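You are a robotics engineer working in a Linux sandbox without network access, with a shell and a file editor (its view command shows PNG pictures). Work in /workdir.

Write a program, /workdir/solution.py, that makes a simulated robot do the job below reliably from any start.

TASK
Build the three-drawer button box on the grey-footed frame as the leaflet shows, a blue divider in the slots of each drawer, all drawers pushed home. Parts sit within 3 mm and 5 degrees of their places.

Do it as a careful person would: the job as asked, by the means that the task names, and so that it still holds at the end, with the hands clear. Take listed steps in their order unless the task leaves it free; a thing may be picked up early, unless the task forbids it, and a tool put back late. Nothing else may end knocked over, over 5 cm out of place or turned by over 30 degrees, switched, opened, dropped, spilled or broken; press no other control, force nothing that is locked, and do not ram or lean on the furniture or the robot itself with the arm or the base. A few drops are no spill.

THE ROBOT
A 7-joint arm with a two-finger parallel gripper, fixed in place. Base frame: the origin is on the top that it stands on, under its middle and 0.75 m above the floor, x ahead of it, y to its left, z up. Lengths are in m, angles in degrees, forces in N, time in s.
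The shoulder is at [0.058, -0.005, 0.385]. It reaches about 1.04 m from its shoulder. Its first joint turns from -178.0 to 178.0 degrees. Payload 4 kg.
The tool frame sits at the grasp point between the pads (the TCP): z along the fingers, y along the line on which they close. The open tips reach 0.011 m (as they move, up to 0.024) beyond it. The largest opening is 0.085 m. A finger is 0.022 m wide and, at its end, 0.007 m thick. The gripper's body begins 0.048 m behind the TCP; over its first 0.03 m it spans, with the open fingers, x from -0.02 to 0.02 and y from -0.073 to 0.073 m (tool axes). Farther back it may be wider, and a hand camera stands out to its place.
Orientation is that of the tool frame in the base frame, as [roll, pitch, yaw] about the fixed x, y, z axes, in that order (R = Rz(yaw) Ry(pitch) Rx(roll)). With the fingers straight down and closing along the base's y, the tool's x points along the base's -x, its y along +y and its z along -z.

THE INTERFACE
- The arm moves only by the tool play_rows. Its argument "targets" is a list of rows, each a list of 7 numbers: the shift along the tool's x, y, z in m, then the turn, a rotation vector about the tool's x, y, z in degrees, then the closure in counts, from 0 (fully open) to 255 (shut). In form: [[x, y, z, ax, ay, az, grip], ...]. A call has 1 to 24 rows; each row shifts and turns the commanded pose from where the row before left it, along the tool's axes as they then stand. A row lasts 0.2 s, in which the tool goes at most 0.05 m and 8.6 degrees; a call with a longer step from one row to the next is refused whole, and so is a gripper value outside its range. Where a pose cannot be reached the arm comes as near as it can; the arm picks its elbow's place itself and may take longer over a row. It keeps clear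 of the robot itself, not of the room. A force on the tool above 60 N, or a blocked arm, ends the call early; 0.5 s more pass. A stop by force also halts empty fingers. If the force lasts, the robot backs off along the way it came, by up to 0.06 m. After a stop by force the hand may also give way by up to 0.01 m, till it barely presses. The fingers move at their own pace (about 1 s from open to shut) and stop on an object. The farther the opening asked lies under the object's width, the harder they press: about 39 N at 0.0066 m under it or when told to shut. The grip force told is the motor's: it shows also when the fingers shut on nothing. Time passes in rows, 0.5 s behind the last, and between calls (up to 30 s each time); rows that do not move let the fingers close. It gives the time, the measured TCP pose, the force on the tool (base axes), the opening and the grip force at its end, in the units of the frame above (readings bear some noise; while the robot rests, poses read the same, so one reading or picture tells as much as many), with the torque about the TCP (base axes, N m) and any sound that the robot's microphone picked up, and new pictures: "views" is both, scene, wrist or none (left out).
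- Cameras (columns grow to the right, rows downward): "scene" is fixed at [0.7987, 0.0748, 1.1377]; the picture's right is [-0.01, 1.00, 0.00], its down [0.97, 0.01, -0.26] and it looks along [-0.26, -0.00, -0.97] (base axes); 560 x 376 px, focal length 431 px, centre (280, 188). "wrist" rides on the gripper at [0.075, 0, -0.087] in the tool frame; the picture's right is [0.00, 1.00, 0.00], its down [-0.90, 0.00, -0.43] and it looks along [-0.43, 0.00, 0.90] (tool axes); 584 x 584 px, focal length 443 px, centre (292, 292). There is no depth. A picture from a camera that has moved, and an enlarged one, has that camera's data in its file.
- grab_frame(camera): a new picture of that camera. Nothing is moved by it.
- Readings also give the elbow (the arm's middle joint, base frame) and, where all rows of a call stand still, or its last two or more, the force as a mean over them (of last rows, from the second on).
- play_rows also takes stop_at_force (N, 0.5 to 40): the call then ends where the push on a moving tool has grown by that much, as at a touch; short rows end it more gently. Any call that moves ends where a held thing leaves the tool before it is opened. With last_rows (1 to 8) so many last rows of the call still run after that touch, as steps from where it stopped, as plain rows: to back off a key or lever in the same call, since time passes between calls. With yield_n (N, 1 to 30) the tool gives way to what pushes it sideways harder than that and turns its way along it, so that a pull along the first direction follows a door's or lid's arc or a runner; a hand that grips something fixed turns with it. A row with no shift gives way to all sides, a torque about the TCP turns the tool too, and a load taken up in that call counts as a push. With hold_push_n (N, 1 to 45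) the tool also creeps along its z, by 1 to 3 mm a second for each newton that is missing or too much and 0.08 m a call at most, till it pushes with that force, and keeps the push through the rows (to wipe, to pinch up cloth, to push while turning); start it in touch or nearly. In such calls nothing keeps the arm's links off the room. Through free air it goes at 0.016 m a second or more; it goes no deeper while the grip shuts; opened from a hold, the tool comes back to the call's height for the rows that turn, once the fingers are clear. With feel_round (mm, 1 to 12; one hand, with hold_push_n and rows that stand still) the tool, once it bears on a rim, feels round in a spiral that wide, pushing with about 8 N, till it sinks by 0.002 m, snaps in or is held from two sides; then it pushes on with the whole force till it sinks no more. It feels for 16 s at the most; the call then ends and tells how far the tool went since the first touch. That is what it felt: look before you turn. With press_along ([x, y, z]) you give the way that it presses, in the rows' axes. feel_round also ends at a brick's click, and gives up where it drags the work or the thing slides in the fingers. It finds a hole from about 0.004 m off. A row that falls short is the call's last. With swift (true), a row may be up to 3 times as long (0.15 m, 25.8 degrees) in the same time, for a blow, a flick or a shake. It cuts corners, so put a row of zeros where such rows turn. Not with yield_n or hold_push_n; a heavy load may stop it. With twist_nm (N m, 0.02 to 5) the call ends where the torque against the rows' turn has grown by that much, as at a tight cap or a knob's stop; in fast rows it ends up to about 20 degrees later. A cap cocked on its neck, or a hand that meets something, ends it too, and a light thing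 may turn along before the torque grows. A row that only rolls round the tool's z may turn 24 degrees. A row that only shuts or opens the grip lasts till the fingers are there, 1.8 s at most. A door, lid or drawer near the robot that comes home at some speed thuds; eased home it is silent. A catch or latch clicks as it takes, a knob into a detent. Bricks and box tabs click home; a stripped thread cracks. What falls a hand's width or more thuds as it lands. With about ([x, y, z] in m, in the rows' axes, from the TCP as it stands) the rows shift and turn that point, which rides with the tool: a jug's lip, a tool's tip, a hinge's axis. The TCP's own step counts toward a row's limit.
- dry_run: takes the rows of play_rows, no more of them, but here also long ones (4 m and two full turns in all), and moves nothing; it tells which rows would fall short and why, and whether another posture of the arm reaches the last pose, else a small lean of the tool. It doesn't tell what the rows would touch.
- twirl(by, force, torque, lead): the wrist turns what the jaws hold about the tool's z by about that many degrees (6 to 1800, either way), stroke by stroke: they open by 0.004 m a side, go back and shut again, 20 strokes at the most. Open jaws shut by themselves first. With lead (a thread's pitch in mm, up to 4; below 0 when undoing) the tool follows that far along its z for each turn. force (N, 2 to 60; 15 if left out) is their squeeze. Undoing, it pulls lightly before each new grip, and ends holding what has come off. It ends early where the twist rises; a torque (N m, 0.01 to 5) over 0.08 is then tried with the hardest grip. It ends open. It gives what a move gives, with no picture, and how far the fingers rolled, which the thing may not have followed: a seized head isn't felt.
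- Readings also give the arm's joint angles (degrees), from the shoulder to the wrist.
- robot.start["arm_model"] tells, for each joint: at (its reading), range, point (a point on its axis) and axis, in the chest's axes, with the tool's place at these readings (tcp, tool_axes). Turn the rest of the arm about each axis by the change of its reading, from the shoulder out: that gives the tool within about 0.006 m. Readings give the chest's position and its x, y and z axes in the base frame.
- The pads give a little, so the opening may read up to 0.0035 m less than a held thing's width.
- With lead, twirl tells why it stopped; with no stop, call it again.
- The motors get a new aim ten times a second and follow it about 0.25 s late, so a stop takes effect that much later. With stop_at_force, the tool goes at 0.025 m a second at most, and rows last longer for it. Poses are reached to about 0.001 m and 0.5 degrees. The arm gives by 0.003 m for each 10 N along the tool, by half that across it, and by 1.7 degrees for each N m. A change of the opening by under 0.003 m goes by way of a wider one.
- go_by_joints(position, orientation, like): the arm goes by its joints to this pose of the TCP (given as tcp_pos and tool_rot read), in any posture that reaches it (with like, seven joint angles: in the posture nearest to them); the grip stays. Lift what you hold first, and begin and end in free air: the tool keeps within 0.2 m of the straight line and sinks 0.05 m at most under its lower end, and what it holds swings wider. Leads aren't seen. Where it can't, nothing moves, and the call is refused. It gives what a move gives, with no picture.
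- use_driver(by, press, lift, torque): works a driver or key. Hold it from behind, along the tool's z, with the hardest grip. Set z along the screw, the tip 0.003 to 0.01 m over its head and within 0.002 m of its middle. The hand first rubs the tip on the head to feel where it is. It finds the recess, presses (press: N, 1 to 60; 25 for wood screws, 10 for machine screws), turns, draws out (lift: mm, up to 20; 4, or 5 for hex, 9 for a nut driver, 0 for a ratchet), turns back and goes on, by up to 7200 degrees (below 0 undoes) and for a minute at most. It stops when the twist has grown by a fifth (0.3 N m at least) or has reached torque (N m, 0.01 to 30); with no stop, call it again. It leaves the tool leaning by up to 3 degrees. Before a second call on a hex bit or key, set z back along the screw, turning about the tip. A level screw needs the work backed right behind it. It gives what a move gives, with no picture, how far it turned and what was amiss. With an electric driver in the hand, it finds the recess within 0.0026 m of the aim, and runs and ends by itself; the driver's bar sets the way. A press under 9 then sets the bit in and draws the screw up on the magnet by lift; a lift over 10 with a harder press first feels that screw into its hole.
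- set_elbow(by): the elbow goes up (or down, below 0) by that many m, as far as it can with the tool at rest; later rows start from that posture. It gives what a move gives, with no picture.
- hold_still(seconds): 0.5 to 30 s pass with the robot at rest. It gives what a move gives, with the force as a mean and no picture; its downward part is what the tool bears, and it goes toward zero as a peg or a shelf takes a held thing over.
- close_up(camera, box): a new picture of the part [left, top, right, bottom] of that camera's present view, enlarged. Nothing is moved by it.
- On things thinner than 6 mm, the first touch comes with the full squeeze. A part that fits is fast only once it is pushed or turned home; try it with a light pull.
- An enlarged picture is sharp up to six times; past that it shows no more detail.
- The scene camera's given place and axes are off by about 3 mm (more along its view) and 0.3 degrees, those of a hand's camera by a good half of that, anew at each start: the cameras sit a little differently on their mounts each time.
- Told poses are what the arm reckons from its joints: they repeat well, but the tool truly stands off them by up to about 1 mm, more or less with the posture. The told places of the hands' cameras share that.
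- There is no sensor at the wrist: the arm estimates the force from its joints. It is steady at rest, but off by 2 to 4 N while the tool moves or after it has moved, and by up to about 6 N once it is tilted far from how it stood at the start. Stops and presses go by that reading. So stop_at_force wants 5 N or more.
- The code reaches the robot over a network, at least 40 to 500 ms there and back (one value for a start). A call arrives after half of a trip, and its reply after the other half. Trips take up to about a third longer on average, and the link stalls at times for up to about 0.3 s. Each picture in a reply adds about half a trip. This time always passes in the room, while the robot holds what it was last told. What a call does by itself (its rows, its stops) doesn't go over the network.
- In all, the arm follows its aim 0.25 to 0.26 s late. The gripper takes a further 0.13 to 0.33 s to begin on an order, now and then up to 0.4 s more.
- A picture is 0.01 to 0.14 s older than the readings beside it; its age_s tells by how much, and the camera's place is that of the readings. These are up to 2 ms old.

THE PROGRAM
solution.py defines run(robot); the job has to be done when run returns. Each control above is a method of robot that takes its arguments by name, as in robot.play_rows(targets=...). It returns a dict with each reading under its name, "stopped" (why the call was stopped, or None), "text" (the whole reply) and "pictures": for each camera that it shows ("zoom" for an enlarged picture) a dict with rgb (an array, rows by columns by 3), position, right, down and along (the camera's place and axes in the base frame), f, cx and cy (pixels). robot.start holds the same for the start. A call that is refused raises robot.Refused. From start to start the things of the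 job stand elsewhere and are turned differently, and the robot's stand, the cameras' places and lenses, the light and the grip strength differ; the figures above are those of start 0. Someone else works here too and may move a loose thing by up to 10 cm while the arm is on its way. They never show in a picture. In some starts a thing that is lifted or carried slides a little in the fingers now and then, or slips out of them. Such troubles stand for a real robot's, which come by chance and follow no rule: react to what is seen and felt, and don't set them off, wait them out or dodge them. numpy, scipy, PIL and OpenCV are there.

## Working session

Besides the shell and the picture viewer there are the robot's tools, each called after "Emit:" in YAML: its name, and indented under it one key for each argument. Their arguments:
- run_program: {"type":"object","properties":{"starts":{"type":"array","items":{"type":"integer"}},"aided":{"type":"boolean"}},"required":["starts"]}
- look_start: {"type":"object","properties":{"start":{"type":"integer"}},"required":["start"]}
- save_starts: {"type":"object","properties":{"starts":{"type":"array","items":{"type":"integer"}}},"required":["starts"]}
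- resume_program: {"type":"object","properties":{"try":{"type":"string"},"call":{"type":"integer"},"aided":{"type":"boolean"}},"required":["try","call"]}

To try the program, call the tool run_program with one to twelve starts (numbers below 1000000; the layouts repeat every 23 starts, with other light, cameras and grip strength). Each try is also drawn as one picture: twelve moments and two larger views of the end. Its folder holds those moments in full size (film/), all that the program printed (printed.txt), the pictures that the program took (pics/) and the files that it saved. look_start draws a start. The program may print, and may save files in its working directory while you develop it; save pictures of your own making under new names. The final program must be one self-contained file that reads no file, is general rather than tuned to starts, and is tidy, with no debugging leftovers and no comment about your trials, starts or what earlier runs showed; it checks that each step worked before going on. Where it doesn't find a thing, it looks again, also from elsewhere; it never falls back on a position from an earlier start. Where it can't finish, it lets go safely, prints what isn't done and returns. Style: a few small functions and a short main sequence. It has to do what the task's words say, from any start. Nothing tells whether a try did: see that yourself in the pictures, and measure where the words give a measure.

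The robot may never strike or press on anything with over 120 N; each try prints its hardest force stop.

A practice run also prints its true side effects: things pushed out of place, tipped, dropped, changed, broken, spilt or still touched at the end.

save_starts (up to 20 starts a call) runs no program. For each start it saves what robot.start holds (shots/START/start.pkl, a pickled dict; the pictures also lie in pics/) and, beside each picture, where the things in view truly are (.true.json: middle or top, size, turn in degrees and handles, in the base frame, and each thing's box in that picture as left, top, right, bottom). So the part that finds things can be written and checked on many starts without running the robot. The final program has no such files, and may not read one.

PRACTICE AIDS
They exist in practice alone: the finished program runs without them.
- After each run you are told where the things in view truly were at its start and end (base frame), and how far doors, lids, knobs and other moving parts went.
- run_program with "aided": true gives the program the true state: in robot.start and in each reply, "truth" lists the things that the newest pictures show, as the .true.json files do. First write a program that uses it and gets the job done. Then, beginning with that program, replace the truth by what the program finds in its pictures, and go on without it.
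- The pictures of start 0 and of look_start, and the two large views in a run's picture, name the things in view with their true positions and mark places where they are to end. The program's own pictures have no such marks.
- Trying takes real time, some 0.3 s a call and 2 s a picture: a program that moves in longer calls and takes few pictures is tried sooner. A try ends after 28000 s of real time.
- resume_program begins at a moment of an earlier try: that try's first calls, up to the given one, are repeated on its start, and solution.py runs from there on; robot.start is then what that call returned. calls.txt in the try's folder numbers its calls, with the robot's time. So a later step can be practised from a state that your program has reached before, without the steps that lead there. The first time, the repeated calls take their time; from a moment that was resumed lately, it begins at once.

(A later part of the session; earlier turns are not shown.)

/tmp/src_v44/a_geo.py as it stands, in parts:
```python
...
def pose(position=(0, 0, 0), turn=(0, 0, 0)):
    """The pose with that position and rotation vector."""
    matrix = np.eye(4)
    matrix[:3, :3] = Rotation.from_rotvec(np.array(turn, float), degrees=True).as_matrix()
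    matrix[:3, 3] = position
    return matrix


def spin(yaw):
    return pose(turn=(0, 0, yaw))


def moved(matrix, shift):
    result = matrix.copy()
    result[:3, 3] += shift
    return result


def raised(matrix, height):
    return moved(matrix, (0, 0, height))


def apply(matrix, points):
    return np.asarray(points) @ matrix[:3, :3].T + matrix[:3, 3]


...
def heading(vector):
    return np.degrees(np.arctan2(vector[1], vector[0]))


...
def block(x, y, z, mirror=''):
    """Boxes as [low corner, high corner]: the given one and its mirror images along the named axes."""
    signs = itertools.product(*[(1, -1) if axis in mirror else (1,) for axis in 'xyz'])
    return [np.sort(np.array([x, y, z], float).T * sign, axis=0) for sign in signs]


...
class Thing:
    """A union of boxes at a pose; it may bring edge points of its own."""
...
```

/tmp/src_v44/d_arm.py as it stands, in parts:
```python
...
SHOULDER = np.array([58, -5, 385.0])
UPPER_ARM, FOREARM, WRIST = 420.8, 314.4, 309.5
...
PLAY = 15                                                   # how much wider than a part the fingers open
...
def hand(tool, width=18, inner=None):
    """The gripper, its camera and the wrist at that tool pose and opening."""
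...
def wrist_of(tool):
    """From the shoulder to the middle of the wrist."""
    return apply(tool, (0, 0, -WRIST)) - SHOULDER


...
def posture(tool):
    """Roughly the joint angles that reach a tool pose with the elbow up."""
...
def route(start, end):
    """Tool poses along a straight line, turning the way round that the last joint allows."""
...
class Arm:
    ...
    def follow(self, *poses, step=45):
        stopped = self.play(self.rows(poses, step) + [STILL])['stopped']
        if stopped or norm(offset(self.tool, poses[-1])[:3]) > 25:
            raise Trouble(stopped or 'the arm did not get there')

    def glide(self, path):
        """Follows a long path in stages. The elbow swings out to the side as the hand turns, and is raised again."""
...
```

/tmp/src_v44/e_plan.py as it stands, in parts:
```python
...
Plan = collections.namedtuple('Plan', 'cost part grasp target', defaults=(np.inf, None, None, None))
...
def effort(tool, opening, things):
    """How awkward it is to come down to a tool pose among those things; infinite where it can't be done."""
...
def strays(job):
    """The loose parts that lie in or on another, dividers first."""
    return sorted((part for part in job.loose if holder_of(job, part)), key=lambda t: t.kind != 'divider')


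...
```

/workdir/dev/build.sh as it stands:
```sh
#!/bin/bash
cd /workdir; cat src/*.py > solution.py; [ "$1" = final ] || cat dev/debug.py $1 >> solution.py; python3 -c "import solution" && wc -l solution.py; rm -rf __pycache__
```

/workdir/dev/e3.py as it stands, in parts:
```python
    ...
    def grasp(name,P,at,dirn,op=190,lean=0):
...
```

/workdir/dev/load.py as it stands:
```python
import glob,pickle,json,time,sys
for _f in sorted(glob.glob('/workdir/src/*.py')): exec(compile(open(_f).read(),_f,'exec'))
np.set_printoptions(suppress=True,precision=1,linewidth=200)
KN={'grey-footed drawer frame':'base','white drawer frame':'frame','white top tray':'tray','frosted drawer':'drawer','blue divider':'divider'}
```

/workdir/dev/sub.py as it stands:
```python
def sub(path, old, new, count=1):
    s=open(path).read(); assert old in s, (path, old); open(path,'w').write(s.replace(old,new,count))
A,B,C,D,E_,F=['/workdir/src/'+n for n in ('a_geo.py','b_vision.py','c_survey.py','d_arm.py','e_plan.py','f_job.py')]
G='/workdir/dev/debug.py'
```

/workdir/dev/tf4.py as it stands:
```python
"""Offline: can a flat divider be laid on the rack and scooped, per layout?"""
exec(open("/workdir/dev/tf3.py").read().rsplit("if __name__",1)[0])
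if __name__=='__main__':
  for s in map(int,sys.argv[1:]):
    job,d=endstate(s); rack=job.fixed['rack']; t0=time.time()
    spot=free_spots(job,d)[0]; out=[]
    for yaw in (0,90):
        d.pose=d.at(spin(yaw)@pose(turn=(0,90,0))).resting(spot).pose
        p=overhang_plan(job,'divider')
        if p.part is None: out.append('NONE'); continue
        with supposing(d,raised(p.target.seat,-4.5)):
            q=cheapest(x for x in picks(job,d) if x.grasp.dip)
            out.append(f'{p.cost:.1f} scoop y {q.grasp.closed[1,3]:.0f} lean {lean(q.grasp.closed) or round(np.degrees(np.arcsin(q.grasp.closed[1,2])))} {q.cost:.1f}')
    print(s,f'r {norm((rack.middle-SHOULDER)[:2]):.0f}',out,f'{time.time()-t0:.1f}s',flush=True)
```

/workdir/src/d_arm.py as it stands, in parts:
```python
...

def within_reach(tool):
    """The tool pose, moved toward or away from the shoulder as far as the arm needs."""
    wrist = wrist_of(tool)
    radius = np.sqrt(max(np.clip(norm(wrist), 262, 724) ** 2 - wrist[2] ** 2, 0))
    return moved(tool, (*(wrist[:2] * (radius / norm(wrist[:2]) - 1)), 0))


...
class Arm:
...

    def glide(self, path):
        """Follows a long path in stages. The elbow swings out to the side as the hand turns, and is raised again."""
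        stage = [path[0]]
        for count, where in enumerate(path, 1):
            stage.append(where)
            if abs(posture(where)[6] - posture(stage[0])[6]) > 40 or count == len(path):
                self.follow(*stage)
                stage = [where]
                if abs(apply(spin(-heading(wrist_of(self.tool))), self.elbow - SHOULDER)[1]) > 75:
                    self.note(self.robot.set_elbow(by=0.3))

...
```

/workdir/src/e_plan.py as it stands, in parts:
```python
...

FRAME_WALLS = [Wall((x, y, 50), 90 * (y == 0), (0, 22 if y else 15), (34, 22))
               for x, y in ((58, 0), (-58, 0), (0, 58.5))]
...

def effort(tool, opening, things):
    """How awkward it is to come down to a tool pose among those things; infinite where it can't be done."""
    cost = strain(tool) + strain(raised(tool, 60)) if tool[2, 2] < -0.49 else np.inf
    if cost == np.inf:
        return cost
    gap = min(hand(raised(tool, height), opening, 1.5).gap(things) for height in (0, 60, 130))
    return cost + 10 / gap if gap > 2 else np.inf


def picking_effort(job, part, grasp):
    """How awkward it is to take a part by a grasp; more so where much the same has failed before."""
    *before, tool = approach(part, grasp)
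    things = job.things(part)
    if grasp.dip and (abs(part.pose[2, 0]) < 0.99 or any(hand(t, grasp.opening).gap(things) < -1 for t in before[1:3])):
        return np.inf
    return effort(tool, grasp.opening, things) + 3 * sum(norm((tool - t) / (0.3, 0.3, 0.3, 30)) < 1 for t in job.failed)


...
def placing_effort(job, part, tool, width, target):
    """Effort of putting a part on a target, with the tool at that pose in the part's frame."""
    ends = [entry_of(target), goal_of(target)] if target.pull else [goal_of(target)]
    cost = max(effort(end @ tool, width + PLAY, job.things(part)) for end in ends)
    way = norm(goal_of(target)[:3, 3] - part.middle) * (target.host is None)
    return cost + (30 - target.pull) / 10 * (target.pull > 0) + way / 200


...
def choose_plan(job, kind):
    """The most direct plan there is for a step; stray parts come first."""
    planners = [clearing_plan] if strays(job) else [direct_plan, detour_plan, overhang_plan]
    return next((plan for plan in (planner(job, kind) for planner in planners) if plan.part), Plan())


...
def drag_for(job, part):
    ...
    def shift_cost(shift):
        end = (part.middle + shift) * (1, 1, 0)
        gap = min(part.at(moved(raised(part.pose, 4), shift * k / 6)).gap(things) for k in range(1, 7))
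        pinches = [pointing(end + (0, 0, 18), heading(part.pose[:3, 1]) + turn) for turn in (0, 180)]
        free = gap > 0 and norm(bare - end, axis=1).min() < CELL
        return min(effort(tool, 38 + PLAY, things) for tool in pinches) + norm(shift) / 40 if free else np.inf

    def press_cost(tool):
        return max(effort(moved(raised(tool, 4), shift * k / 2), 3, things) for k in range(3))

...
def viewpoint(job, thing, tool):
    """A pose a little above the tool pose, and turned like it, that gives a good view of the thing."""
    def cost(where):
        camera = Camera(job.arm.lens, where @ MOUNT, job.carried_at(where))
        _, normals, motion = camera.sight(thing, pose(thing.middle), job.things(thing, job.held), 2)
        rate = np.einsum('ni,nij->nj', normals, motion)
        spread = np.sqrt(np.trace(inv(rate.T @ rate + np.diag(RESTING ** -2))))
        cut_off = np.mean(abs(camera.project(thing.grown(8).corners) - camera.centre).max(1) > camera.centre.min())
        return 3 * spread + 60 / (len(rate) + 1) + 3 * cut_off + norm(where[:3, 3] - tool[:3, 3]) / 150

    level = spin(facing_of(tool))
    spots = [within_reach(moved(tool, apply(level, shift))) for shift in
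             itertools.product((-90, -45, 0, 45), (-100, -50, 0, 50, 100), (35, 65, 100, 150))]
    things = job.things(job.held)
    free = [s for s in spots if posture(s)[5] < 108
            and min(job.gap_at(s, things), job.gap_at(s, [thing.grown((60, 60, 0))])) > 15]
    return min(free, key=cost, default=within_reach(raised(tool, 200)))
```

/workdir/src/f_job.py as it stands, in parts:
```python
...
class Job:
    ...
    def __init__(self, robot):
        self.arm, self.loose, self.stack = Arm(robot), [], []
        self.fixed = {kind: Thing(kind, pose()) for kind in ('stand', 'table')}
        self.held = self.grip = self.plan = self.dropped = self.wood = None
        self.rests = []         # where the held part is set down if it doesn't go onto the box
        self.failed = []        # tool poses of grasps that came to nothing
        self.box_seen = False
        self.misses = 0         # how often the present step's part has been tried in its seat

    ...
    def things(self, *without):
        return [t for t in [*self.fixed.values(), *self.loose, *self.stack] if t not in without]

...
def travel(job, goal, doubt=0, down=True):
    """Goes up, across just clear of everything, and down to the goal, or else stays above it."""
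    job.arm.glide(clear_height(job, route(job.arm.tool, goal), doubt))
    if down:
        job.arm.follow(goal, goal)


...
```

```bash
cd /workdir && (python3 dev/tp1.py $(seq 0 22) > /tmp/tp1_before.txt 2>&1 & python3 dev/tf4.py $(seq 0 22) > /tmp/tf4_before.txt 2>&1; wait); python3 - <<'EOF'
exec(open('/workdir/dev/sub.py').read())
sub(D, '''def within_reach(tool):''', '''def elbow_room(tool, things):
    """How far the elbow stays from the room's walls. It swings out behind a hand that leans sideways,
    the more so where the wrist is nearly straight."""
    bearing, shoulder, *_, bend, _ = posture(tool)
    swing = -FOREARM * (spin(-bearing) @ tool)[1, 2] * np.interp(bend, (20, 50), (2, 0.5))
    sweep = Thing('elbow', pose(SHOULDER, (0, 0, bearing)) @ pose(turn=(0, shoulder, 0)),
                  block((0, 0), (0, np.clip(swing, -250, 250)), (UPPER_ARM, UPPER_ARM)))
    return sweep.gap(t for t in things if t.kind == 'corner')


def within_reach(tool):''')
sub(D, '''    def glide(self, path):
        """Follows a long path in stages. The elbow swings out to the side as the hand turns, and is raised again."""
        stage = [path[0]]
        for count, where in enumerate(path, 1):
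            stage.append(where)
            if abs(posture(where)[6] - posture(stage[0])[6]) > 40 or count == len(path):
                self.follow(*stage)
                stage = [where]
                if abs(apply(spin(-heading(wrist_of(self.tool))), self.elbow - SHOULDER)[1]) > 75:
''', '''    def glide(self, path, things=()):
        """Follows a long path in stages, short ones near a wall. The elbow swings out to the side as the hand turns,
        and is raised again."""
        stage = [path[0]]
        for count, where in enumerate(path, 1):
            stage.append(where)
            room = elbow_room(where, things)
            if abs(posture(where)[6] - posture(stage[0])[6]) > min(40, (room - 140) / 1.5) or count == len(path):
                self.follow(*stage)
                stage = [where]
                if abs(apply(spin(-heading(wrist_of(self.tool))), self.elbow - SHOULDER)[1]) > min(75, room / 2):
''')
sub(E_, '''    if cost == np.inf:
        return cost
    gap = min(hand(''', '''    if cost == np.inf or elbow_room(tool, things) < 85:
        return np.inf
    gap = min(hand(''')
sub(E_, '''    free = [s for s in spots if posture(s)[5] < 108
''', '''    free = [s for s in spots if posture(s)[5] < 108 and elbow_room(s, things) > 85
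''')
sub(F, '''route(job.arm.tool, goal), doubt))''', '''route(job.arm.tool, goal), doubt), job.things())''')
EOF
(python3 dev/tp1.py $(seq 0 22) > /tmp/tp1_after.txt 2>&1 & python3 dev/tf4.py $(seq 0 22) > /tmp/tf4_after.txt 2>&1; wait)
for t in tp1 tf4; do diff <(sed 's/ [0-9.]*s$//' /tmp/${t}_before.txt) <(sed 's/ [0-9.]*s$//' /tmp/${t}_after.txt); done; grep -c NONE /tmp/t*_before.txt /tmp/t*_after.txt
```

```text
1c1
< {'frame': 530, 'base': 530, 'tray': 664, 'drawer': 368, 'divider': 1598} 0.9936630725860596
---
> {'frame': 530, 'base': 530, 'tray': 664, 'drawer': 368, 'divider': 1598} 0.9401445388793945
6,8c6,8
< 4 dra 3.5 | div 2.7 | fra 1.2 | dra 3.5 | div 2.7 | fra 3.5 L-30 | [move drawer 7.0 L15 to [533.6  53.6]] dra 3.5 | div 5.1 L-15 | tra 2.0
< 5 dra 2.1 | div 2.7 | fra 2.2 L-15 | dra 2.5 | div 2.7 | fra 3.1 L-30 | [move drawer 6.6 L30 to [483. 236.]] dra 2.1 | div 5.0 L15 | tra 1.6
< 6 dra 2.1 | div 2.7 | fra 1.1 | dra 2.1 | div 2.7 | fra 3.1 L-30 | dra 7.0 L30 | div 5.0 L-15 | tra 1.6
---
> 4 dra 3.5 | div 2.7 | fra 1.2 | dra 3.5 | div 2.7 | fra 4.1 | [move drawer 7.0 L15 to [533.6  53.6]] dra 3.5 | div 5.1 L-15 | tra 2.0
> 5 dra 2.1 | div 2.7 | fra 2.2 L-15 | dra 2.5 | div 2.7 | fra 3.1 L-30 | [move drawer 8.1 L15 to [483. 236.]] dra 2.1 | div 5.0 L15 | tra 1.6
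> 6 dra 2.1 | div 2.7 | fra 1.1 | dra 2.1 | div 2.7 | fra 3.1 L-30 | [move drawer 5.3 L15 to [540.  53.]] dra 2.1 | div 5.0 L-15 | tra 1.6
13c13
< 11 dra 3.4 | div 3.8 L-15 | fra 1.1 | dra 2.1 | div 3.9 L-15 | fra 3.4 L15 | dra 3.1 | div 5.0 L-15 | tra 14.8 L45 R10
---
> 11 dra 3.4 | div 3.8 L-15 | fra 1.1 | dra 2.1 | div 3.9 L-15 | fra 3.4 L15 | dra 3.1 | div 5.0 L-15 | tra 19.1 L45 R10
15,19c15,19
< 13 [move frame 7.6 L-30 to [ 348. -260.]] dra 3.4 | div 2.7 | fra 1.1 | dra 3.1 | div 2.7 | fra 1.1 | dra 10.0 L30 | div 5.0 L-15 | tra 3.9 L-30
< 14 dra 2.6 | div 2.7 | fra 1.1 | dra 2.4 | div 2.8 | fra 3.2 L-30 | dra 10.5 R10 | div 4.8 L-15 | tra 1.6
< 15 dra 2.6 | div 3.4 | fra 1.1 | dra 2.6 | div 3.2 | fra 1.1 | [move drawer 8.2 L30 to [508. 165.]] dra 3.6 | div 5.0 L-15 | tra 1.9
< 16 dra 2.5 | div 3.8 L-15 | fra 1.1 | dra 2.3 | div 3.8 L-15 | fra 1.1 | dra 3.7 | div 9.5 L-30 | tra 5.2 L45
< 17 dra 4.7 p4 | div 3.8 L-15 | fra 1.1 | dra 3.7 | div 3.8 L-15 | fra 3.1 L30 | dra 4.8 | div 9.5 L-30 | tra 5.6 L30
---
> 13 [move frame 7.6 L-30 to [ 348. -260.]] dra 3.4 | div 2.7 | fra 1.1 | dra 3.1 | div 2.7 | fra 1.1 | [move drawer 5.6 to [531.  44.]] dra 2.4 | div 5.0 L-15 | tra 4.0 L-30
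> 14 dra 2.6 | div 2.7 | fra 1.1 | dra 2.4 | div 2.8 | fra 4.0 L-15 | dra 10.5 R10 | div 4.8 L-15 | tra 1.6
> 15 dra 2.6 | div 3.4 | fra 1.1 | dra 2.6 | div 3.2 | fra 1.1 | [move drawer 8.6 L30 to [499. 156.]] dra 2.1 | div 5.0 L-15 | tra 1.9
> 16 dra 2.5 | div 3.8 L-15 | fra 1.1 | dra 2.3 | div 3.8 L-15 | fra 1.1 | dra 3.7 | div 9.5 L-30 | tra 7.8 L30
> 17 dra 4.7 p4 | div 3.8 L-15 | fra 1.1 | dra 3.7 | div 3.8 L-15 | fra 5.5 L-30 | dra 4.8 | div 9.5 L-30 | tra 5.6 L30
23,24c23,24
< 21 dra 4.7 p4 | div 3.8 L-15 | fra 1.4 | dra 2.1 | div 3.8 L-15 | fra 2.1 L15 | dra 2.1 | div 9.5 L-30 | tra 7.7 L45
< 22 dra 2.1 | div 2.7 | fra 1.1 | dra 2.1 | div 2.8 | fra 3.1 L-15 | dra 13.1 L-30 R10 | div 4.8 L-15 | tra 2.6 L-15
---
> 21 dra 4.7 p4 | div 3.8 L-15 | fra 1.4 | dra 2.1 | div 3.8 L-15 | fra 2.1 L15 | dra 2.1 | div 12.9 L-30 | tra 12.4 L45 R10
> 22 dra 2.1 | div 2.7 | fra 1.1 | dra 2.1 | div 2.8 | fra 3.1 L-15 | dra 14.2 R20 | div 4.8 L-15 | tra 2.8
4c4
< 3 r 815 ['19.6 scoop y 10 lean 45 12.2', '18.6 scoop y 10 lean 45 12.2']
---
> 3 r 815 ['19.7 scoop y -10 lean 45 13.3', 'NONE']
7c7
< 6 r 676 ['14.9 scoop y 7 lean -30 12.1', '14.3 scoop y 7 lean 30 11.4']
---
> 6 r 676 ['14.9 scoop y 7 lean -30 12.1', '14.9 scoop y 7 lean -30 12.1']
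/tmp/tf4_before.txt:1
/tmp/tp1_before.txt:0
/tmp/tf4_after.txt:2
/tmp/tp1_after.txt:0
```

```bash
cd /workdir && python3 - <<'EOF'
exec(open('/workdir/dev/sub.py').read())
sub(E_, "def effort(tool, opening, things):", "def effort(job, tool, opening, things):")
sub(E_, "elbow_room(tool, things) < 85:", "elbow_room(tool, things) < job.elbow_margin:")
sub(E_, "elbow_room(s, things) > 85", "elbow_room(s, things) > job.elbow_margin")
sub(E_, "    return effort(tool, grasp.opening, things) + 3 * sum(norm((tool - t) / (0.3, 0.3, 0.3, 30)) < 1 for t in job.failed)",
 "    failures = sum(norm((tool - other) / (0.3, 0.3, 0.3, 30)) < 1 for other in job.failed)\n    return effort(job, tool, grasp.opening, things) + 3 * failures")
sub(E_, "max(effort(end @ tool,", "max(effort(job, end @ tool,")
sub(E_, "min(effort(tool, 38 + PLAY", "min(effort(job, tool, 38 + PLAY")
sub(E_, "max(effort(moved(raised(tool, 4)", "max(effort(job, moved(raised(tool, 4)")
sub(E_, '''    """The most direct plan there is for a step; stray parts come first."""
    planners = [clearing_plan] if strays(job) else [direct_plan, detour_plan, overhang_plan]
    return next((plan for plan in (planner(job, kind) for planner in planners) if plan.part), Plan())
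''', '''    """The most direct plan there is for a step. Stray parts come first; the elbow goes near a wall only if it must."""
    planners = [clearing_plan] if strays(job) else [direct_plan, detour_plan, overhang_plan]
    for job.elbow_margin, planner in itertools.product(ELBOW_MARGINS, planners):
        if (plan := planner(job, kind)).part:
            break
    return plan
''')
sub(E_, '''FRAME_WALLS = [''', '''ELBOW_MARGINS = (85, 20)        # the room wanted for the elbow's widest swing, and the least that will do

FRAME_WALLS = [''')
sub(F, '''        self.box_seen = False
        self.misses''', '''        self.box_seen, self.elbow_margin = False, ELBOW_MARGINS[0]
        self.misses''')
EOF
awk 'length>120' src/*.py; dev/build.sh; grep -n "effort(" src/*.py | cut -c1-140
```

```text
1712 solution.py
src/e_plan.py:63:def effort(job, tool, opening, things):
src/e_plan.py:72:def picking_effort(job, part, grasp):
src/e_plan.py:79:    return effort(job, tool, grasp.opening, things) + 3 * failures
src/e_plan.py:90:def placing_effort(job, part, tool, width, target):
src/e_plan.py:93:    cost = max(effort(job, end @ tool, width + PLAY, job.things(part)) for end in ends)
src/e_plan.py:113:        cost = grasp.cost + picking_effort(job, part, grasp)
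src/e_plan.py:125:            plan = Plan(cost + placing_effort(job, part, grasp.closed, grasp.width, target), part, grasp, target)
src/e_plan.py:258:        return min(effort(job, tool, 38 + PLAY, things) for tool in pinches) + norm(shift) / 40 if free else np.inf
src/e_plan.py:261:        return max(effort(job, moved(raised(tool, 4), shift * k / 2), 3, things) for k in range(3))
src/f_job.py:299:    if part.error(believed) > 35 or picking_effort(job, part, grasp) == np.inf:
```

```bash
cd /workdir && echo 77; sed -n '/attempt 8 tray/,$p' runs/046_start77/dbg.txt | grep -v elbow | cut -c1-200; echo; echo 76; sed -n '/attempt 1 divider/,/attempt 2 frame/p' runs/046_start76/dbg.txt | grep -v elbow| cut -c1-200
```

```text
77
[ 400.1 c212] attempt 8 tray
[ 400.1 c212] fetch tray [794.7 374.2  -0.8] yaw -137.83 tilt -0.25,0.22 at [  7.  -58.5  34.3] down [ 0.4  0.3 -0.9] roll 0 w 3 dip 0 cost 3.7 joints [ 42.7  43.4 -12.2  79.6  28.7  81.9  34.9]
[ 407.1 c215]    v55 sight tray share 0.90 n 293 d [-0.3 -1.3  0.5] [-0.13, -0.15, 0.03] [794.1 375.4  -0.3] yaw -137.81 tilt -0.10,0.09
[ 407.1 c215]    fetch error tray 1.5 [-0.3 -1.3  0.5] [-0.1 -0.1  0. ]
[ 412.0 c217]    ease 42 left [-0.6  0.1  0.3] [0.2 0.2 0.1] F [0.5, -1.3, 0.9]
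[ 414.2 c219]    v56 fetch tray share 1.00 n 107 d [-0.   0.2 -0. ] [1.0, -0.0, 0.64] [794.1 375.2  -1.2] yaw -137.86 tilt -0.10,-0.84
[ 414.2 c219]    v56 fetch tray share 1.00 n 104 d [-0.1 -0.1 -0.1] [-0.57, -0.25, -0.35] [794.1 374.8  -0.5] yaw -137.84 tilt 0.15,-0.17
[ 415.9 c220] insert tray pull 0 misses 0 w 2.7 joints [24.5 73.3 -9.8 53.8  2.7 24.3 15.2]
[ 426.0 c225]    v57 in_hand tray share 0.96 n 104 d [-1.4  0.2  0.5] [1.34, 0.53, 0.77] SLID 
[ 426.0 c225]    v57 sight frame share 0.95 n 163 d [-0.1 -0.8  0.1] [0.04, 0.07, -0.03] [537.8 244.  107.2] yaw -171.93 tilt -0.18,-0.04
[ 430.8 c228]    v58 in_hand tray share 0.92 n 104 d [-0.  -0.1 -0. ] [-0.12, -0.0, -0.03]  
[ 436.9 c232]    STOP stopped in row 7: the force on the tool changed by as much a [2.0, 0.0, 0.2] [0.5238, 0.3016, 0.1966] [56.3, 36.7, 20.0, 110.6, 28.6, 11.4, -61.2]
[ 436.9 c232]    ease 14 left [ 0.1 -0.3 -5.3] [-0.4 -0.  -0.4] F [2.0, 0.0, 0.2]
[ 437.7 c233]    v59 in_hand tray share 0.91 n 104 d [-0.   0.1 -0. ] [0.67, -0.0, 0.44]  
[ 437.7 c233]    insert error tray 4.4 [ 0.4 -1.   2.8] [-1.4  0.  -0.2]
Step 9: the tray did not go home
[ 437.7 c233] recover put_back False w 2.7
[ 439.6 c234] attempt 8 tray
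[ 439.6 c234] insert tray pull 0 misses 1 w 2.7 joints [ 54.3  32.2  16.9 108.9  27.6  17.4 -58.3]
[ 443.9 c237]    v60 in_hand tray share 0.93 n 102 d [-2.1  0.4 -2.1] [1.08, 0.5, 0.27] SLID 
[ 443.9 c237]    v60 sight frame share 0.96 n 132 d [-0.2  0.2 -0.3] [-0.06, 0.02, 0.09] [538.  243.9 106.9] yaw -171.84 tilt -0.20,-0.10
[ 448.5 c240]    v61 in_hand tray share 0.81 n 102 d [-0.3 -0.   0.1] [0.47, 0.28, 0.02] SLID 
[ 454.3 c244]    STOP stopped in row 6: the force on the tool changed by as much a [1.5, -0.2, -1.2] [0.5289, 0.3043, 0.2033] [57.8, 37.0, 20.9, 108.3, 27.9, 15.0, -60.3]
[ 454.3 c244]    ease 18 left [ -1.9  -2.4 -12.8] [-0.6 -1.  -0.3] F [1.5, -0.2, -1.2]
[ 455.2 c245]    v62 in_hand tray share 0.93 n 101 d [ 1.3 -0.4 -0.3] [-2.83, -0.85, -1.1] SLID 
[ 455.2 c245]    insert error tray 17.8 [-2.7 -0.9 15. ] [ 2.3  0.2 -0.4]
Step 9: the tray did not go home
[ 455.2 c245] recover put_back False w 2.7
[ 456.9 c246] attempt 8 tray
[ 456.9 c246] insert tray pull 0 misses 2 w 2.7 joints [ 56.6  34.1  19.2 107.2  27.3  18.9 -58.3]
[ 461.4 c249]    v63 in_hand tray share 0.94 n 102 d [-0.2  0.   0.6] [-0.03, 0.26, -0.1] SLID 
[ 461.4 c249]    v63 sight frame share 0.90 n 178 d [-0.3 -0.4  0.4] [0.04, 0.06, -0.33] [538.2 244.3 107.3] yaw -172.17 tilt -0.26,-0.06
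[ 466.0 c252]    v64 in_hand tray share 0.99 n 103 d [-0.3 -0.1  0.6] [-0.15, 0.23, -0.07] SLID 
[ 472.1 c256]    STOP stopped in row 7: the force on the tool changed by as much a [0.7, -0.1, 0.0] [0.5252, 0.3022, 0.196] [56.7, 36.9, 20.8, 110.7, 26.7, 10.6, -59.8]
[ 472.1 c256]    ease 14 left [ 0.5 -0.5 -4.7] [ 0.  -0.5 -0.1] F [0.7, -0.1, 0.0]
[ 473.0 c257]    v65 in_hand tray share 0.97 n 104 d [-0.2  0.   0.6] [-0.09, 0.07, -0.05] SLID 
[ 473.0 c257]    insert error tray 4.2 [ 0.8 -0.5  3.2] [ 0.1  0.6 -0.1]
Step 9: the tray did not go home
[ 473.0 c257] recover put_back True w 2.7
[ 474.9 c258] set_down w 2.7
[ 493.5 c263]    ease 238 left [-5.8 -0.7 -4. ] [-0.  -0.9 -0. ] F [1.7, -0.7, 5.3]
[ 493.5 c263] let_go [794.1 375.4  -0.3] yaw -137.81 tilt -0.10,0.09 joints [ 22.4  76.7 -17.1  50.3  17.7  25.4   6.2] ideal [28.9 75.9  0.  49.3  0.  25.3 13.3]
[ 495.2 c264] attempt 8 tray
[ 495.2 c264] fetch tray [794.1 375.4  -0.3] yaw -137.81 tilt -0.10,0.09 at [  7.  -58.5  34.3] down [ 0.4  0.3 -0.9] roll 0 w 3 dip 0 cost 3.6 joints [ 22.3  76.8 -17.2  50.3  17.6  25.3   6.2]
[ 500.3 c267]    v66 sight tray share 0.94 n 328 d [-6.1  3.2 -0. ] [-0.1, 0.05, -0.06] [800.7 377.1  -0.3] yaw -137.87 tilt -0.15,-0.01
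[ 500.3 c267]    fetch error tray 6.9 [-6.1  3.2 -0. ] [-0.1  0.  -0.1]
[ 505.5 c269]    ease 41 left [-0.8 -0.3 -0.5] [-0.2 -0.  -0.1] F [1.6, -0.6, 0.2]
[ 507.8 c271]    v67 fetch tray share 0.95 n 119 d [-0.   0.1 -0. ] [0.55, -0.0, 0.62] [800.4 377.1  -1.2] yaw -138.11 tilt -0.25,-1.05
[ 507.8 c271]    v67 fetch tray share 0.97 n 137 d [-0.2 -0.1 -0.2] [-0.88, -0.28, -0.55] [800.4 376.5  -0.1] yaw -138.08 tilt 0.03,-0.01
[ 509.5 c272] insert tray pull 0 misses 3 w 2.7 joints [ 21.6  75.1 -17.5  51.2  15.1  26.1   8.3]
[ 519.2 c277]    v68 in_hand tray share 1.00 n 137 d [-0.2  0.1  0.6] [0.13, 0.15, 0.03] SLID 
[ 519.2 c277]    v68 sight frame share 0.91 n 172 d [ 0.3 -0.4 -0.1] [0.04, 0.02, -0.06] [537.8 244.6 107.2] yaw -172.23 tilt -0.28,-0.02
[ 523.8 c280]    v69 in_hand tray share 0.98 n 137 d [-0.  0. -0.] [0.0, 0.0, -0.01]  
[ 529.9 c284]    ease 14 left [ 0.2  0.1 -1.2] [-0.1  0.1  0. ] F [1.5, -1.0, 0.8]
[ 530.8 c285]    v70 in_hand tray share 1.00 n 137 d [ 0.  -0.1  0. ] [-0.13, 0.0, -0.05]  
[ 530.8 c285]    insert error tray 0.8 [-0.6  0.   0.2] [ 0.1 -0.1  0. ]
[ 530.8 c285] let_go [538.2 244.6 157.4] yaw -172.20 tilt -0.21,0.08 joints [ 55.6  36.9  19.7 111.9  32.9   8.6 -65.8] ideal [ 42.4  36.5   0.  110.4   0.    7.2 -34.4]
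[ 536.5 c289]    v71 sight tray share 0.94 n 286 d [0.5 0.1 0.1] [-0.06, -0.22, -0.42] [537.7 244.5 157.5] yaw -172.62 tilt 0.00,0.02
[ 536.5 c289]    confirm error tray 0.8 [-0.1  0.1  0.3] [-0.  -0.1 -0.4]
[ 536.5 c289] recover put_back True w 17.9
[ 539.4 c291] END real 760 done 9

76
[  86.7 c43] attempt 1 divider
[  86.7 c43] fetch divider [566.3 414.6   6. ] yaw -135.22 tilt 0.00,0.00 at [ 0.  0. 41.] down [-0. -0. -1.] roll 0 w 3 dip 0 cost 2.7 joints [  7.5  37.2   0.6 120.    0.6  22.5  53.8]
[  97.9 c49]    v16 sight divider share 0.98 n 174 d [-1.2 -5.5 -0.8] [0.04, -0.01, 0.15] [563.3 419.4   5.2] yaw -135.07 tilt 0.01,0.04
[  97.9 c49]    fetch error divider 5.8 [-1.2 -5.5 -0.8] [ 0.  -0.   0.1]
[ 102.8 c51]    ease 43 left [ 0.2 -0.2  1. ] [-0.  -0.1 -0. ] F [0.9, -1.3, -0.1]
[ 105.7 c53] insert divider pull 0 misses 0 w 2.8 joints [ 51.2  69.8  29.9  55.3 -31.9  61.7 -68.6]
[ 113.1 c57]    v17 in_hand divider share 0.85 n 137 d [-0.  -0.1  0. ] [-0.14, -0.0, 0.1]  [163.5 534.5 193. ]
[ 113.1 c57]    v17 sight base share 0.82 n 331 d [ 0.1 -0.4  0. ] [-0.09, -0.06, 0.07] [437.7  34.1   7.4] yaw -118.11 tilt 0.12,-0.15
[ 113.1 c57]    v17 refresh drawer share 0.95 n 256 d [-0.3  0.2 -0. ] [-0.0, 0.01, 0.03] [437.2  34.8  11.4] yaw -118.08 tilt 0.11,-0.16
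[ 117.3 c60]    v18 in_hand divider share 0.85 n 139 d [-0.  0.  0.] [0.02, -0.0, -0.01]  [163.5 535.5 193. ]
[ 117.3 c60]    v18 refresh drawer share 0.98 n 206 d [-0.4  0.1 -0.1] [-0.02, 0.01, -0.02] [437.5  35.1  11.3] yaw -118.10 tilt 0.11,-0.17
[ 123.0 c64]    STOP stopped in row 5: the force on the tool changed by as much a [-0.3, -0.6, 2.1] [0.4382, 0.0343, 0.0942] [14.9, 43.7, 17.6, 115.3, -29.8, 31.0, -2.5]
[ 123.0 c64]    ease 47 left [ -0.3   0.5 -40.9] [0.  5.7 0.2] F [-0.3, -0.6, 2.1]
[ 123.9 c65]    v19 in_hand divider share 0.87 n 138 d [-0. -0.  0.] [-0.09, -0.0, -0.05]  [164.5 535.5 193. ]
[ 123.9 c65]    insert error divider 45.4 [ 0.5 -2.8 40.1] [-5.6 -0.1  0.3]
Step 2: the divider did not go home
[ 123.9 c65] recover put_back False w 2.8
[ 125.7 c66] attempt 1 divider
[ 125.7 c66] insert divider pull 0 misses 1 w 2.8 joints [ 17.   39.   20.5 114.8 -26.9  36.2  -5.2]
[ 129.6 c69]    v20 in_hand divider share 0.85 n 137 d [-0.  0.  0.] [0.0, -0.0, 0.06]  [163.5 534.5 193. ]
[ 129.6 c69]    v20 sight base share 0.84 n 331 d [-0.4  0.3 -0.2] [0.01, -0.0, -0.0] [438.1  34.3   7.2] yaw -118.11 tilt 0.13,-0.14
[ 129.6 c69]    v20 refresh drawer share 0.95 n 258 d [-0.4  0.2 -0. ] [0.0, 0.02, -0.01] [437.6  35.1  11.2] yaw -118.12 tilt 0.10,-0.14
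[ 133.9 c72]    v21 in_hand divider share 0.85 n 138 d [-0.  0.  0.] [0.08, -0.0, -0.01]  [163.5 535.5 193. ]
[ 133.9 c72]    v21 refresh drawer share 0.96 n 206 d [ 0.  -0.1 -0.2] [-0.03, -0.0, -0.02] [437.5  35.1  11.1] yaw -118.14 tilt 0.11,-0.17
[ 139.6 c76]    STOP stopped in row 6: the force on the tool changed by as much a [0.6, -1.4, 2.2] [0.4378, 0.0347, 0.0946] [14.8, 43.5, 17.2, 115.5, -29.5, 30.5, -3.1]
[ 139.6 c76]    ease 47 left [  0.2   0.1 -41.5] [0.  5.4 0.1] F [0.6, -1.4, 2.2]
[ 140.5 c77]    v22 in_hand divider share 0.87 n 137 d [-0. -0.  0.] [-0.03, -0.0, 0.0]  [164.5 535.5 193. ]
[ 140.5 c77]    insert error divider 45.9 [ 0.4 -3.2 40.7] [-5.4 -0.1  0.1]
Step 2: the divider did not go home
[ 140.5 c77] recover put_back False w 2.8
[ 142.3 c78] attempt 1 divider
[ 142.3 c78] insert divider pull 0 misses 2 w 2.8 joints [ 16.9  38.9  20.1 115.1 -26.5  35.6  -5.7]
[ 146.2 c81]    v23 in_hand divider share 0.85 n 138 d [-0.  0.  0.] [-0.04, -0.0, 0.01]  [163.5 534.5 193. ]
[ 146.2 c81]    v23 sight base share 0.86 n 331 d [ 0.2 -0.3 -0.1] [-0.08, 0.01, 0.04] [437.8  34.3   7.2] yaw -118.07 tilt 0.11,-0.22
[ 146.2 c81]    v23 refresh drawer share 0.95 n 249 d [-0.4  0.2 -0. ] [0.02, 0.02, -0.02] [437.3  35.1  11.1] yaw -118.09 tilt 0.10,-0.20
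[ 150.4 c84]    v24 in_hand divider share 0.85 n 139 d [-0.  0.  0.] [0.07, -0.0, -0.01]  [163.5 535.5 193. ]
[ 150.4 c84]    v24 refresh drawer share 0.98 n 206 d [-0.1 -0.1  0.3] [0.01, -0.0, 0.0] [437.2  35.2  11.4] yaw -118.09 tilt 0.10,-0.19
[ 156.0 c88]    STOP stopped in row 5: the force on the tool changed by as much a [1.2, -2.0, 2.5] [0.4367, 0.0345, 0.0948] [14.3, 43.2, 16.6, 116.0, -29.4, 29.9, -3.4]
[ 156.0 c88]    ease 48 left [  0.6  -0.3 -41.4] [-0.2  5.3 -0.4] F [1.2, -2.0, 2.5]
[ 156.9 c89]    v25 in_hand divider share 0.86 n 138 d [-0.  0.  0.] [-0.02, -0.0, -0.01]  [164.5 535.5 193. ]
[ 156.9 c89]    insert error divider 45.5 [ 0.9 -3.5 40.5] [-5.2  0.2 -0.4]
Step 2: the divider did not go home
[ 156.9 c89] recover put_back True w 2.8
[ 158.7 c90] set_down w 2.8
[ 174.3 c95]    STOP stopped in row 13: the force on the tool changed by as much  [0.3, -1.1, 1.8] [0.5399, 0.1712, 0.0447] [15.9, 55.9, -5.7, 92.8, 8.5, 31.9, 63.6]
[ 174.3 c95]    ease 141 left [ 0.2  0.5 -5.7] [-0.2 -0.  -0.1] F [0.3, -1.1, 1.8]
[ 174.3 c95] let_go [540. 172.   0.] yaw 0.00 tilt 0.00,0.00 joints [15.9 55.9 -5.7 92.8  8.5 31.9 63.6] ideal [20.  55.9  0.  92.2  0.  32.1 70. ]
[ 175.6 c96] attempt 1 divider
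[ 175.6 c96] fetch divider [540. 172.   0.] yaw 0.00 tilt 0.00,0.00 at [ 0.  0. 41.] down [ 0. -0. -1.] roll 0 w 3 dip 0 cost 1.1 joints [15.9 55.9 -5.7 92.8  8.6 31.9 63.6]
[ 180.4 c99]    v26 sight divider share 0.92 n 218 d [-0.1 -1.5 -0.6] [-0.01, 0.01, -0.06] [539.9 170.5  -0.6] yaw -0.06 tilt -0.01,-0.01
[ 180.4 c99]    fetch error divider 1.6 [-0.1 -1.5 -0.6] [-0.   0.  -0.1]
[ 185.7 c101]    ease 41 left [0.3 0.  0.4] [ 0. -0. -0.] F [1.1, -1.0, 1.3]
[ 188.6 c103] insert divider pull 0 misses 3 w 2.8 joints [15.7 54.  -6.1 93.3  9.1 33.2 63. ]
[ 197.8 c108]    v27 in_hand divider share 0.95 n 143 d [ 0. -0.  0.] [-0.02, 0.0, 0.04]  [163.5 547.5 195. ]
[ 197.8 c108]    v27 sight base share 0.86 n 331 d [-0.1 -0.1  0.1] [-0.03, 0.01, -0.06] [437.7  34.4   7.3] yaw -118.13 tilt 0.10,-0.25
[ 197.8 c108]    v27 refresh drawer share 0.95 n 257 d [-0.4  0.2 -0. ] [0.02, -0.0, -0.04] [437.2  35.2  11.3] yaw -118.17 tilt 0.11,-0.23
[ 202.0 c111]    v28 in_hand divider share 0.96 n 142 d [ 0. -0.  0.] [-0.04, 0.0, 0.0]  [163.5 548.5 195. ]
[ 202.0 c111]    v28 refresh drawer share 0.97 n 206 d [-0.   0.1 -0.1] [0.03, -0.0, 0.04] [437.4  35.1  11.2] yaw -118.13 tilt 0.11,-0.20
[ 212.4 c116]    ease 47 left [-0.7  0.2 -1.2] [-0.1 -0.1 -0.2] F [0.1, -1.0, 3.8]
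[ 213.3 c117]    v29 in_hand divider share 0.93 n 101 d [ 0. -0.  0.] [-0.14, 0.0, 0.04]  [194.5 548.5 203. ]
[ 213.3 c117]    insert error divider 1.8 [-1.   1.5  0.1] [ 0.1  0.  -0.2]
[ 213.3 c117] let_go [439.1  35.3  14.3] yaw -118.28 tilt 0.10,-0.11 joints [ 13.2  47.5  11.4 119.8 -33.   15.8  -1.6] ideal [  5.9  47.4   0.  119.    0.   13.6 -34.1]
[ 219.3 c121]    v30 sight divider share 0.99 n 117 d [-0.6 -0.3 -1. ] [0.01, -0.02, 0.09] [439.1  36.   13.3] yaw -118.19 tilt 0.13,-0.10
[ 219.3 c121]    v30 refresh drawer share 0.86 n 215 d [-1.   1.1  0.2] [-0.04, 0.07, -0.02] [438.8  35.5  11.4] yaw -118.15 tilt 0.04,-0.23
[ 219.3 c121]    v30 refresh base share 0.94 n 308 d [-0.4  1.4 -0.1] [0.03, 0.06, -0.12] [439.2  34.1   7.2] yaw -118.25 tilt 0.05,-0.22
[ 219.3 c121]    confirm error divider 0.4 [-0.2  0.3 -0.1] [0. 0. 0.]
[ 219.3 c121]    drawn_out -0.0 -0.0
[ 219.3 c121] attempt 2 frame
```

```bash
cd /workdir && echo 72; sed -n '/attempt 7 divider/,/attempt 8 tray/p' runs/046_start72/dbg.txt | grep -v elbow | cut -c1-200
```

```text
72
[ 531.4 c262] attempt 7 divider
[ 531.4 c262] fetch divider [735.1 517.9   6. ] yaw -135.18 tilt 0.00,0.00 at [ 0.  0. 53.] down [ 0.3  0.3 -0.9] roll 28 w 3 dip 0 cost 22.9 joints [ 27.2  31.1  -5.   94.5   2.9  54.9 124.9]
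[ 539.0 c265]    v60 sight divider share 0.99 n 158 d [ 0.7 -1.9 -0.8] [0.07, -0.09, 0.14] [733.3 518.7   5.2] yaw -135.04 tilt 0.09,0.07
[ 539.0 c265]    fetch error divider 2.2 [ 0.7 -1.9 -0.8] [ 0.1 -0.1  0.1]
[ 543.5 c267]    ease 30 left [-0.5 -0.3 -0.1] [-0.   0.2  0.1] F [1.0, 0.9, 0.4]
[ 546.6 c269] insert divider pull 0 misses 0 w 5.3 joints [ 36.   78.8   0.1  35.6  -6.2  39.5 103.4]
[ 555.7 c273]    v61 in_hand divider share 0.91 n 143 d [-3.2 -0.1  1.7] [-0.51, -1.68, -0.16] SLID [171.5 513.5 180. ]
[ 555.7 c273]    v61 sight frame share 0.95 n 211 d [-0.1  0.1 -0.1] [-0.04, -0.02, -0.09] [427.1 248.1 107.6] yaw 157.99 tilt 0.24,0.04
[ 555.7 c273]    v61 refresh drawer share 0.94 n 326 d [-0.2 -0.1  0.1] [0.01, 0.0, -0.01] [427.7 249.1 111.7] yaw 157.98 tilt 0.23,0.05
[ 560.3 c276]    v62 in_hand divider share 0.91 n 143 d [ 0.   0.1 -0. ] [0.14, 0.0, 0.01]  [171.5 513.5 180. ]
[ 560.3 c276]    v62 refresh drawer share 0.92 n 262 d [ 0.  -0.1  0.1] [0.02, -0.0, -0.05] [427.8 249.1 111.8] yaw 157.93 tilt 0.24,0.07
[ 568.5 c280]    STOP stopped in row 15: the force on the tool changed by as much  [0.4, 1.5, 0.6] [0.4295, 0.2509, 0.1988] [45.0, 33.3, 17.8, 104.9, -16.6, 43.5, 49.5]
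[ 568.5 c280]    ease 47 left [ -0.6   0.4 -30.3] [-0.3 -0.3 -0.3] F [0.4, 1.5, 0.6]
[ 569.5 c281]    v63 in_hand divider share 0.92 n 143 d [-0.  -0.1  0. ] [-0.18, -0.0, -0.02]  [171.5 513.5 277. ]
[ 569.5 c281]    insert error divider 30.7 [ 0.2  0.3 30.7] [ 0.  -0.  -0.2]
Step 8: the divider did not go home
[ 569.5 c281] recover put_back False w 2.8
[ 571.5 c282] attempt 7 divider
[ 571.5 c282] insert divider pull 0 misses 1 w 2.8 joints [ 46.   29.8  18.9 102.4 -14.3  49.4  47.3]
[ 575.8 c285]    v64 in_hand divider share 0.89 n 144 d [ 0. -0.  0.] [-0.03, 0.0, -0.01]  [171.5 513.5 180. ]
[ 575.8 c285]    v64 sight frame share 0.45 n 210 d [ 9.8 -1.   0.7] [0.28, 0.02, 2.62] [418.4 252.7 108.4] yaw 160.61 tilt 0.22,0.31
Step 8: the drawer is not where it was
[ 575.8 c285] recover put_back False w 2.8
[ 577.4 c286] attempt 7 divider
[ 577.4 c286] survey {7: 1}
[ 579.5 c287]    TEXT ['heard: thud']
[ 581.9 c290]    v66 identify 7 share 0.50 surplus 38 blue 0.04 n 920 [429.9 249.4   9.3] yaw 158.23 tilt -0.51,-0.36
[ 581.9 c291]    v67 identify 7 share 0.59 surplus 103 blue 0.04 n 915 [429.8 251.3   7.6] yaw 158.40 tilt 0.04,-0.00
[ 581.9 c292]    v68 identify 7 share 0.69 surplus 43 blue 0.05 n 203 [360.   87.7   8. ] yaw -21.76 tilt 0.08,-0.01
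[ 581.9 c293]    v69 identify frame share 0.60 surplus -1 blue 0.00 n 25 [224.1  -0.    0. ] yaw 89.50 tilt 0.01,-0.00
[ 581.9 c293]    v69 has_foot None
[ 581.9 c294]    v70 identify 7 share 0.44 surplus -3 blue 0.00 n 34 [410.  -36.    7.9] yaw 132.55 tilt -0.01,-0.00
[ 581.9 c295]    v71 identify frame share 0.45 surplus -23 blue 0.00 n 156 [ 62.2 137.    0.2] yaw 16.37 tilt 0.02,-0.16
[ 581.9 c295]    v71 has_foot None
[ 581.9 c296]    v72 identify tray share 0.36 surplus -23 blue 0.01 n 235 [306.4 467.8  -1. ] yaw 38.76 tilt -0.01,-0.09
[ 581.9 c297]    v73 identify frame share 0.59 surplus 11 blue 0.05 n 91 [365.8  77.   -0.4] yaw -21.83 tilt -0.01,-0.23
[ 581.9 c297]    v73 has_foot None
[ 581.9 c298]    v74 identify 7 share 0.65 surplus 156 blue 0.04 n 863 [429.7 250.8   7.6] yaw 158.26 tilt 0.03,0.34
[ 581.9 c299]    v75 identify 7 share 0.55 surplus 59 blue 0.05 n 673 [429.6 250.3   7.6] yaw -21.74 tilt 0.04,-0.17
[ 581.9 c300]    v76 identify frame share 0.34 surplus -25 blue 0.01 n 198 [301.4 474.5  -0.7] yaw 38.74 tilt 0.04,0.02
[ 581.9 c300]    v76 has_foot None
[ 581.9 c301]    v77 identify frame share 0.00 surplus -inf blue 0.00 n 0 [140.  12.   0.] yaw 0.00 tilt 0.00,0.00
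[ 581.9 c301]    v77 has_foot None
[ 581.9 c302]    v78 identify frame share 0.00 surplus -inf blue 0.00 n 0 [ 452. -116.    0.] yaw 0.00 tilt 0.00,0.00
[ 581.9 c302]    v78 has_foot None
[ 581.9 c303]    v79 identify frame share 0.65 surplus 6 blue 0.00 n 99 [  7.3 131.3   0.6] yaw 90.24 tilt -0.07,-0.00
[ 581.9 c303]    v79 has_foot None
[ 581.9 c304]    v80 identify frame share 0.13 surplus -25 blue 0.00 n 101 [ 616.3 -106.5   -0.1] yaw -135.07 tilt 0.00,-0.01
[ 581.9 c304]    v80 has_foot None
[ 617.8 c306]    v82 identify 7 share 0.71 surplus 225 blue 0.01 n 942 [427.4 249.1   7.5] yaw 157.88 tilt 0.09,-0.10
[ 617.8 c306] insert divider pull 0 misses 1 w 2.8 joints [ 45.6  16.8  20.   92.6 -11.7  67.4  45.1]
[ 626.4 c309]    v83 in_hand divider share 0.92 n 141 d [0.  0.1 0. ] [0.18, 0.0, 0.02]  [171.5 513.5   nan]
[ 626.4 c309]    v83 sight frame share 0.71 n 200 d [-0.7  0.1 -0.5] [-0.37, 0.0, 0.2] [428.  248.7 107.5] yaw 158.08 tilt -0.00,-0.37
[ 626.4 c309]    refresh_drawer error drawer 3.3 [-0.9 -3.   0. ] [ 0.  -0.   0.1]
Step 7: the drawer has come out
[ 626.4 c309] recover put_back False w 2.8
[ 628.1 c310] attempt 6 drawer
[ 628.1 c310] set_down w 2.8
[ 648.8 c316]    STOP stopped in row 13: the force on the tool changed by as much  [1.2, -0.2, 1.7] [0.5767, 0.1587, 0.0599] [29.1, 56.4, 20.4, 90.0, -29.0, 36.5, 5.9]
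[ 648.8 c316]    ease 237 left [-1.7 -2.8 -6.2] [-0.2 -0.8  0.2] F [1.2, -0.2, 1.7]
[ 648.8 c316] let_go [572. 156.   0.] yaw 90.00 tilt 0.00,0.00 joints [ 29.1  56.4  20.4  90.  -29.   36.5   5.9] ideal [ 17.6  55.4   0.   88.6   0.   33.6 -17.6]
[ 650.5 c317] attempt 6 drawer
[ 650.5 c317] fetch drawer [430.3 252.  111.6] yaw 158.20 tilt 0.02,-0.34 at [ 37.  -56.5  44. ] down [ 0.  0. -1.] roll 0 w 3 dip 0 cost 3.3 joints [ 29.   56.4  20.4  90.  -29.   36.5   6. ]
[ 657.9 c321]    v84 sight drawer share 0.91 n 297 d [0.1 0.3 0.2] [0.32, -0.18, -0.05] [430.  251.8 111.8] yaw 158.16 tilt 0.20,-0.02
[ 657.9 c321]    fetch error drawer 0.8 [0.1 0.3 0.2] [ 0.3 -0.2 -0. ]
[ 664.0 c324]    ease 41 left [ 0.1  0.1 -0.1] [-0.1  0.2  0.1] F [1.4, 0.8, 1.5]
[ 666.5 c326]    v85 fetch drawer share 0.90 n 163 d [-0.  -0.1 -0. ] [-0.08, -0.0, 0.17] [430.  251.8 111.8] yaw 158.13 tilt 0.20,-0.02
[ 666.5 c326]    v85 fetch drawer share 0.89 n 168 d [ 0.1  0.1 -0.2] [0.03, -0.23, -0.1] [430.  251.8 111.9] yaw 158.23 tilt 0.42,-0.04
[ 668.2 c327] insert drawer pull 30 misses 1 w 2.8 joints [ 58.3  40.4  26.2  98.6 -23.3  46.7 -43. ]
[ 673.0 c330]    v86 in_hand drawer share 0.91 n 156 d [-0.  0.  0.] [0.19, -0.0, -0.01]  
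[ 673.0 c330]    v86 sight frame share 0.90 n 114 d [-0.1  0.5 -1. ] [0.12, 0.11, 0.09] [427.9 248.2 106.5] yaw 158.17 tilt -0.11,-0.25
[ 679.4 c334]    v87 in_hand drawer share 0.94 n 156 d [-0.  0.  0.] [0.04, -0.0, 0.03]  
[ 694.1 c339]    ease 61 left [-0.4  0.2 -2.3] [-0.3  0.   0. ] F [1.8, 3.8, 5.1]
[ 695.0 c340]    v88 in_hand drawer share 0.98 n 156 d [-0.  -0.2 -0. ] [-0.73, -0.0, -0.09]  
[ 695.0 c340]    insert error drawer 2.4 [-0.5  0.9  1.6] [ 0.4 -0.   0.1]
[ 695.0 c340] let_go [428.4 248.1 112.2] yaw 158.29 tilt -0.08,0.16 joints [ 51.5  40.5  15.5 100.6 -15.7  40.6 -49.2] ideal [ 41.8  40.5   0.   99.2   0.   39.9 -63.5]
[ 701.7 c344]    v89 sight drawer share 0.94 n 314 d [ 0.3 -0.2 -0.4] [-0.04, -0.15, -0.03] [428.2 248.4 111.8] yaw 158.26 tilt 0.08,0.12
[ 701.7 c344]    v89 refresh frame share 0.78 n 231 d [0.8 0.8 0.5] [0.01, -0.05, 0.04] [426.9 247.8 107. ] yaw 158.21 tilt -0.06,-0.24
[ 701.7 c344]    confirm error drawer 1.2 [-1.  -0.2  0.4] [ 0.  -0.   0.1]
[ 701.7 c344] attempt 7 divider
[ 701.7 c344] fetch divider [572. 156.   0.] yaw 90.00 tilt 0.00,0.00 at [ 0.  0. 41.] down [-0. -0. -1.] roll 0 w 3 dip 0 cost 1.1 joints [ 45.2  32.1  17.5 101.6 -12.5  47.8 -43.6]
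[ 709.0 c348]    v90 sight divider share 0.93 n 218 d [ 2.2 -5.7 -0.2] [0.1, -0.15, 0.24] [577.7 158.2  -0.2] yaw 90.24 tilt 0.15,0.10
[ 709.0 c348]    fetch error divider 6.2 [ 2.2 -5.7 -0.2] [ 0.1 -0.2  0.2]
[ 714.7 c350]    ease 41 left [ 0.1  0.3 -0. ] [ 0.1 -0.1  0.2] F [1.1, 1.4, 1.3]
[ 718.0 c352] insert divider pull 0 misses 0 w 2.8 joints [ 22.3  56.1   9.5  86.6 -13.   38.3  -6.3]
[ 726.0 c356]    v91 in_hand divider share 0.93 n 144 d [ 0. -0.  0.] [-0.04, 0.0, 0.04]  [164.5 540.5 193. ]
[ 726.0 c356]    v91 sight frame share 0.94 n 194 d [-0.3 -0.2  0.5] [0.15, -0.04, 0.01] [427.2 247.9 107.6] yaw 158.21 tilt -0.01,-0.09
[ 726.0 c356]    v91 refresh drawer share 0.92 n 283 d [-0.7 -0.   0. ] [0.07, -0.01, -0.05] [428.2 248.5 111.6] yaw 158.16 tilt -0.01,-0.03
[ 730.5 c359]    v92 in_hand divider share 0.91 n 146 d [0. 0. 0.] [0.04, 0.0, -0.03]  [164.5 540.5 194. ]
[ 730.5 c359]    v92 refresh drawer share 0.95 n 240 d [-0.   0.1 -0.1] [0.03, 0.02, 0.09] [428.2 248.4 111.4] yaw 158.25 tilt -0.02,0.01
[ 741.5 c364]    ease 48 left [-0.8 -0.2 -1.2] [ 0.1  0.1 -0.1] F [-0.1, 0.8, 4.9]
[ 742.4 c365]    v93 in_hand divider share 0.80 n 149 d [-0.  0. -0.] [0.4, 0.0, 0.04]  [191.5 541.5 293. ]
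[ 742.4 c365]    insert error divider 0.8 [-0.5  0.3  0.2] [ 0.1 -0.3 -0.1]
[ 742.4 c365] let_go [428.5 248.  114.7] yaw 158.15 tilt 0.29,0.10 joints [ 30.9  37.9  -4.3 105.7   4.5  36.6  30.4] ideal [ 34.4  38.    0.  105.    0.   36.9  33.8]
[ 749.1 c369]    v94 sight divider share 0.98 n 126 d [-0.4  0.3 -0.4] [0.05, 0.13, -0.11] [428.8 247.5 114.2] yaw 158.05 tilt 0.16,0.15
[ 749.1 c369]    v94 refresh drawer share 0.85 n 247 d [-0.7  0.3  0.1] [-0.01, 0.03, -0.16] [428.8 247.9 111.5] yaw 158.09 tilt -0.05,-0.01
[ 749.1 c369]    v94 refresh frame share 0.99 n 168 d [-0.3  0.4 -0.2] [-0.0, 0.01, -0.12] [427.3 247.4 107.4] yaw 158.10 tilt -0.02,-0.09
[ 749.1 c369]    confirm error divider 0.2 [-0.2  0.1 -0. ] [0. 0. 0.]
[ 749.1 c369]    drawn_out 0.0 0.0
[ 749.1 c369] attempt 8 tray
```

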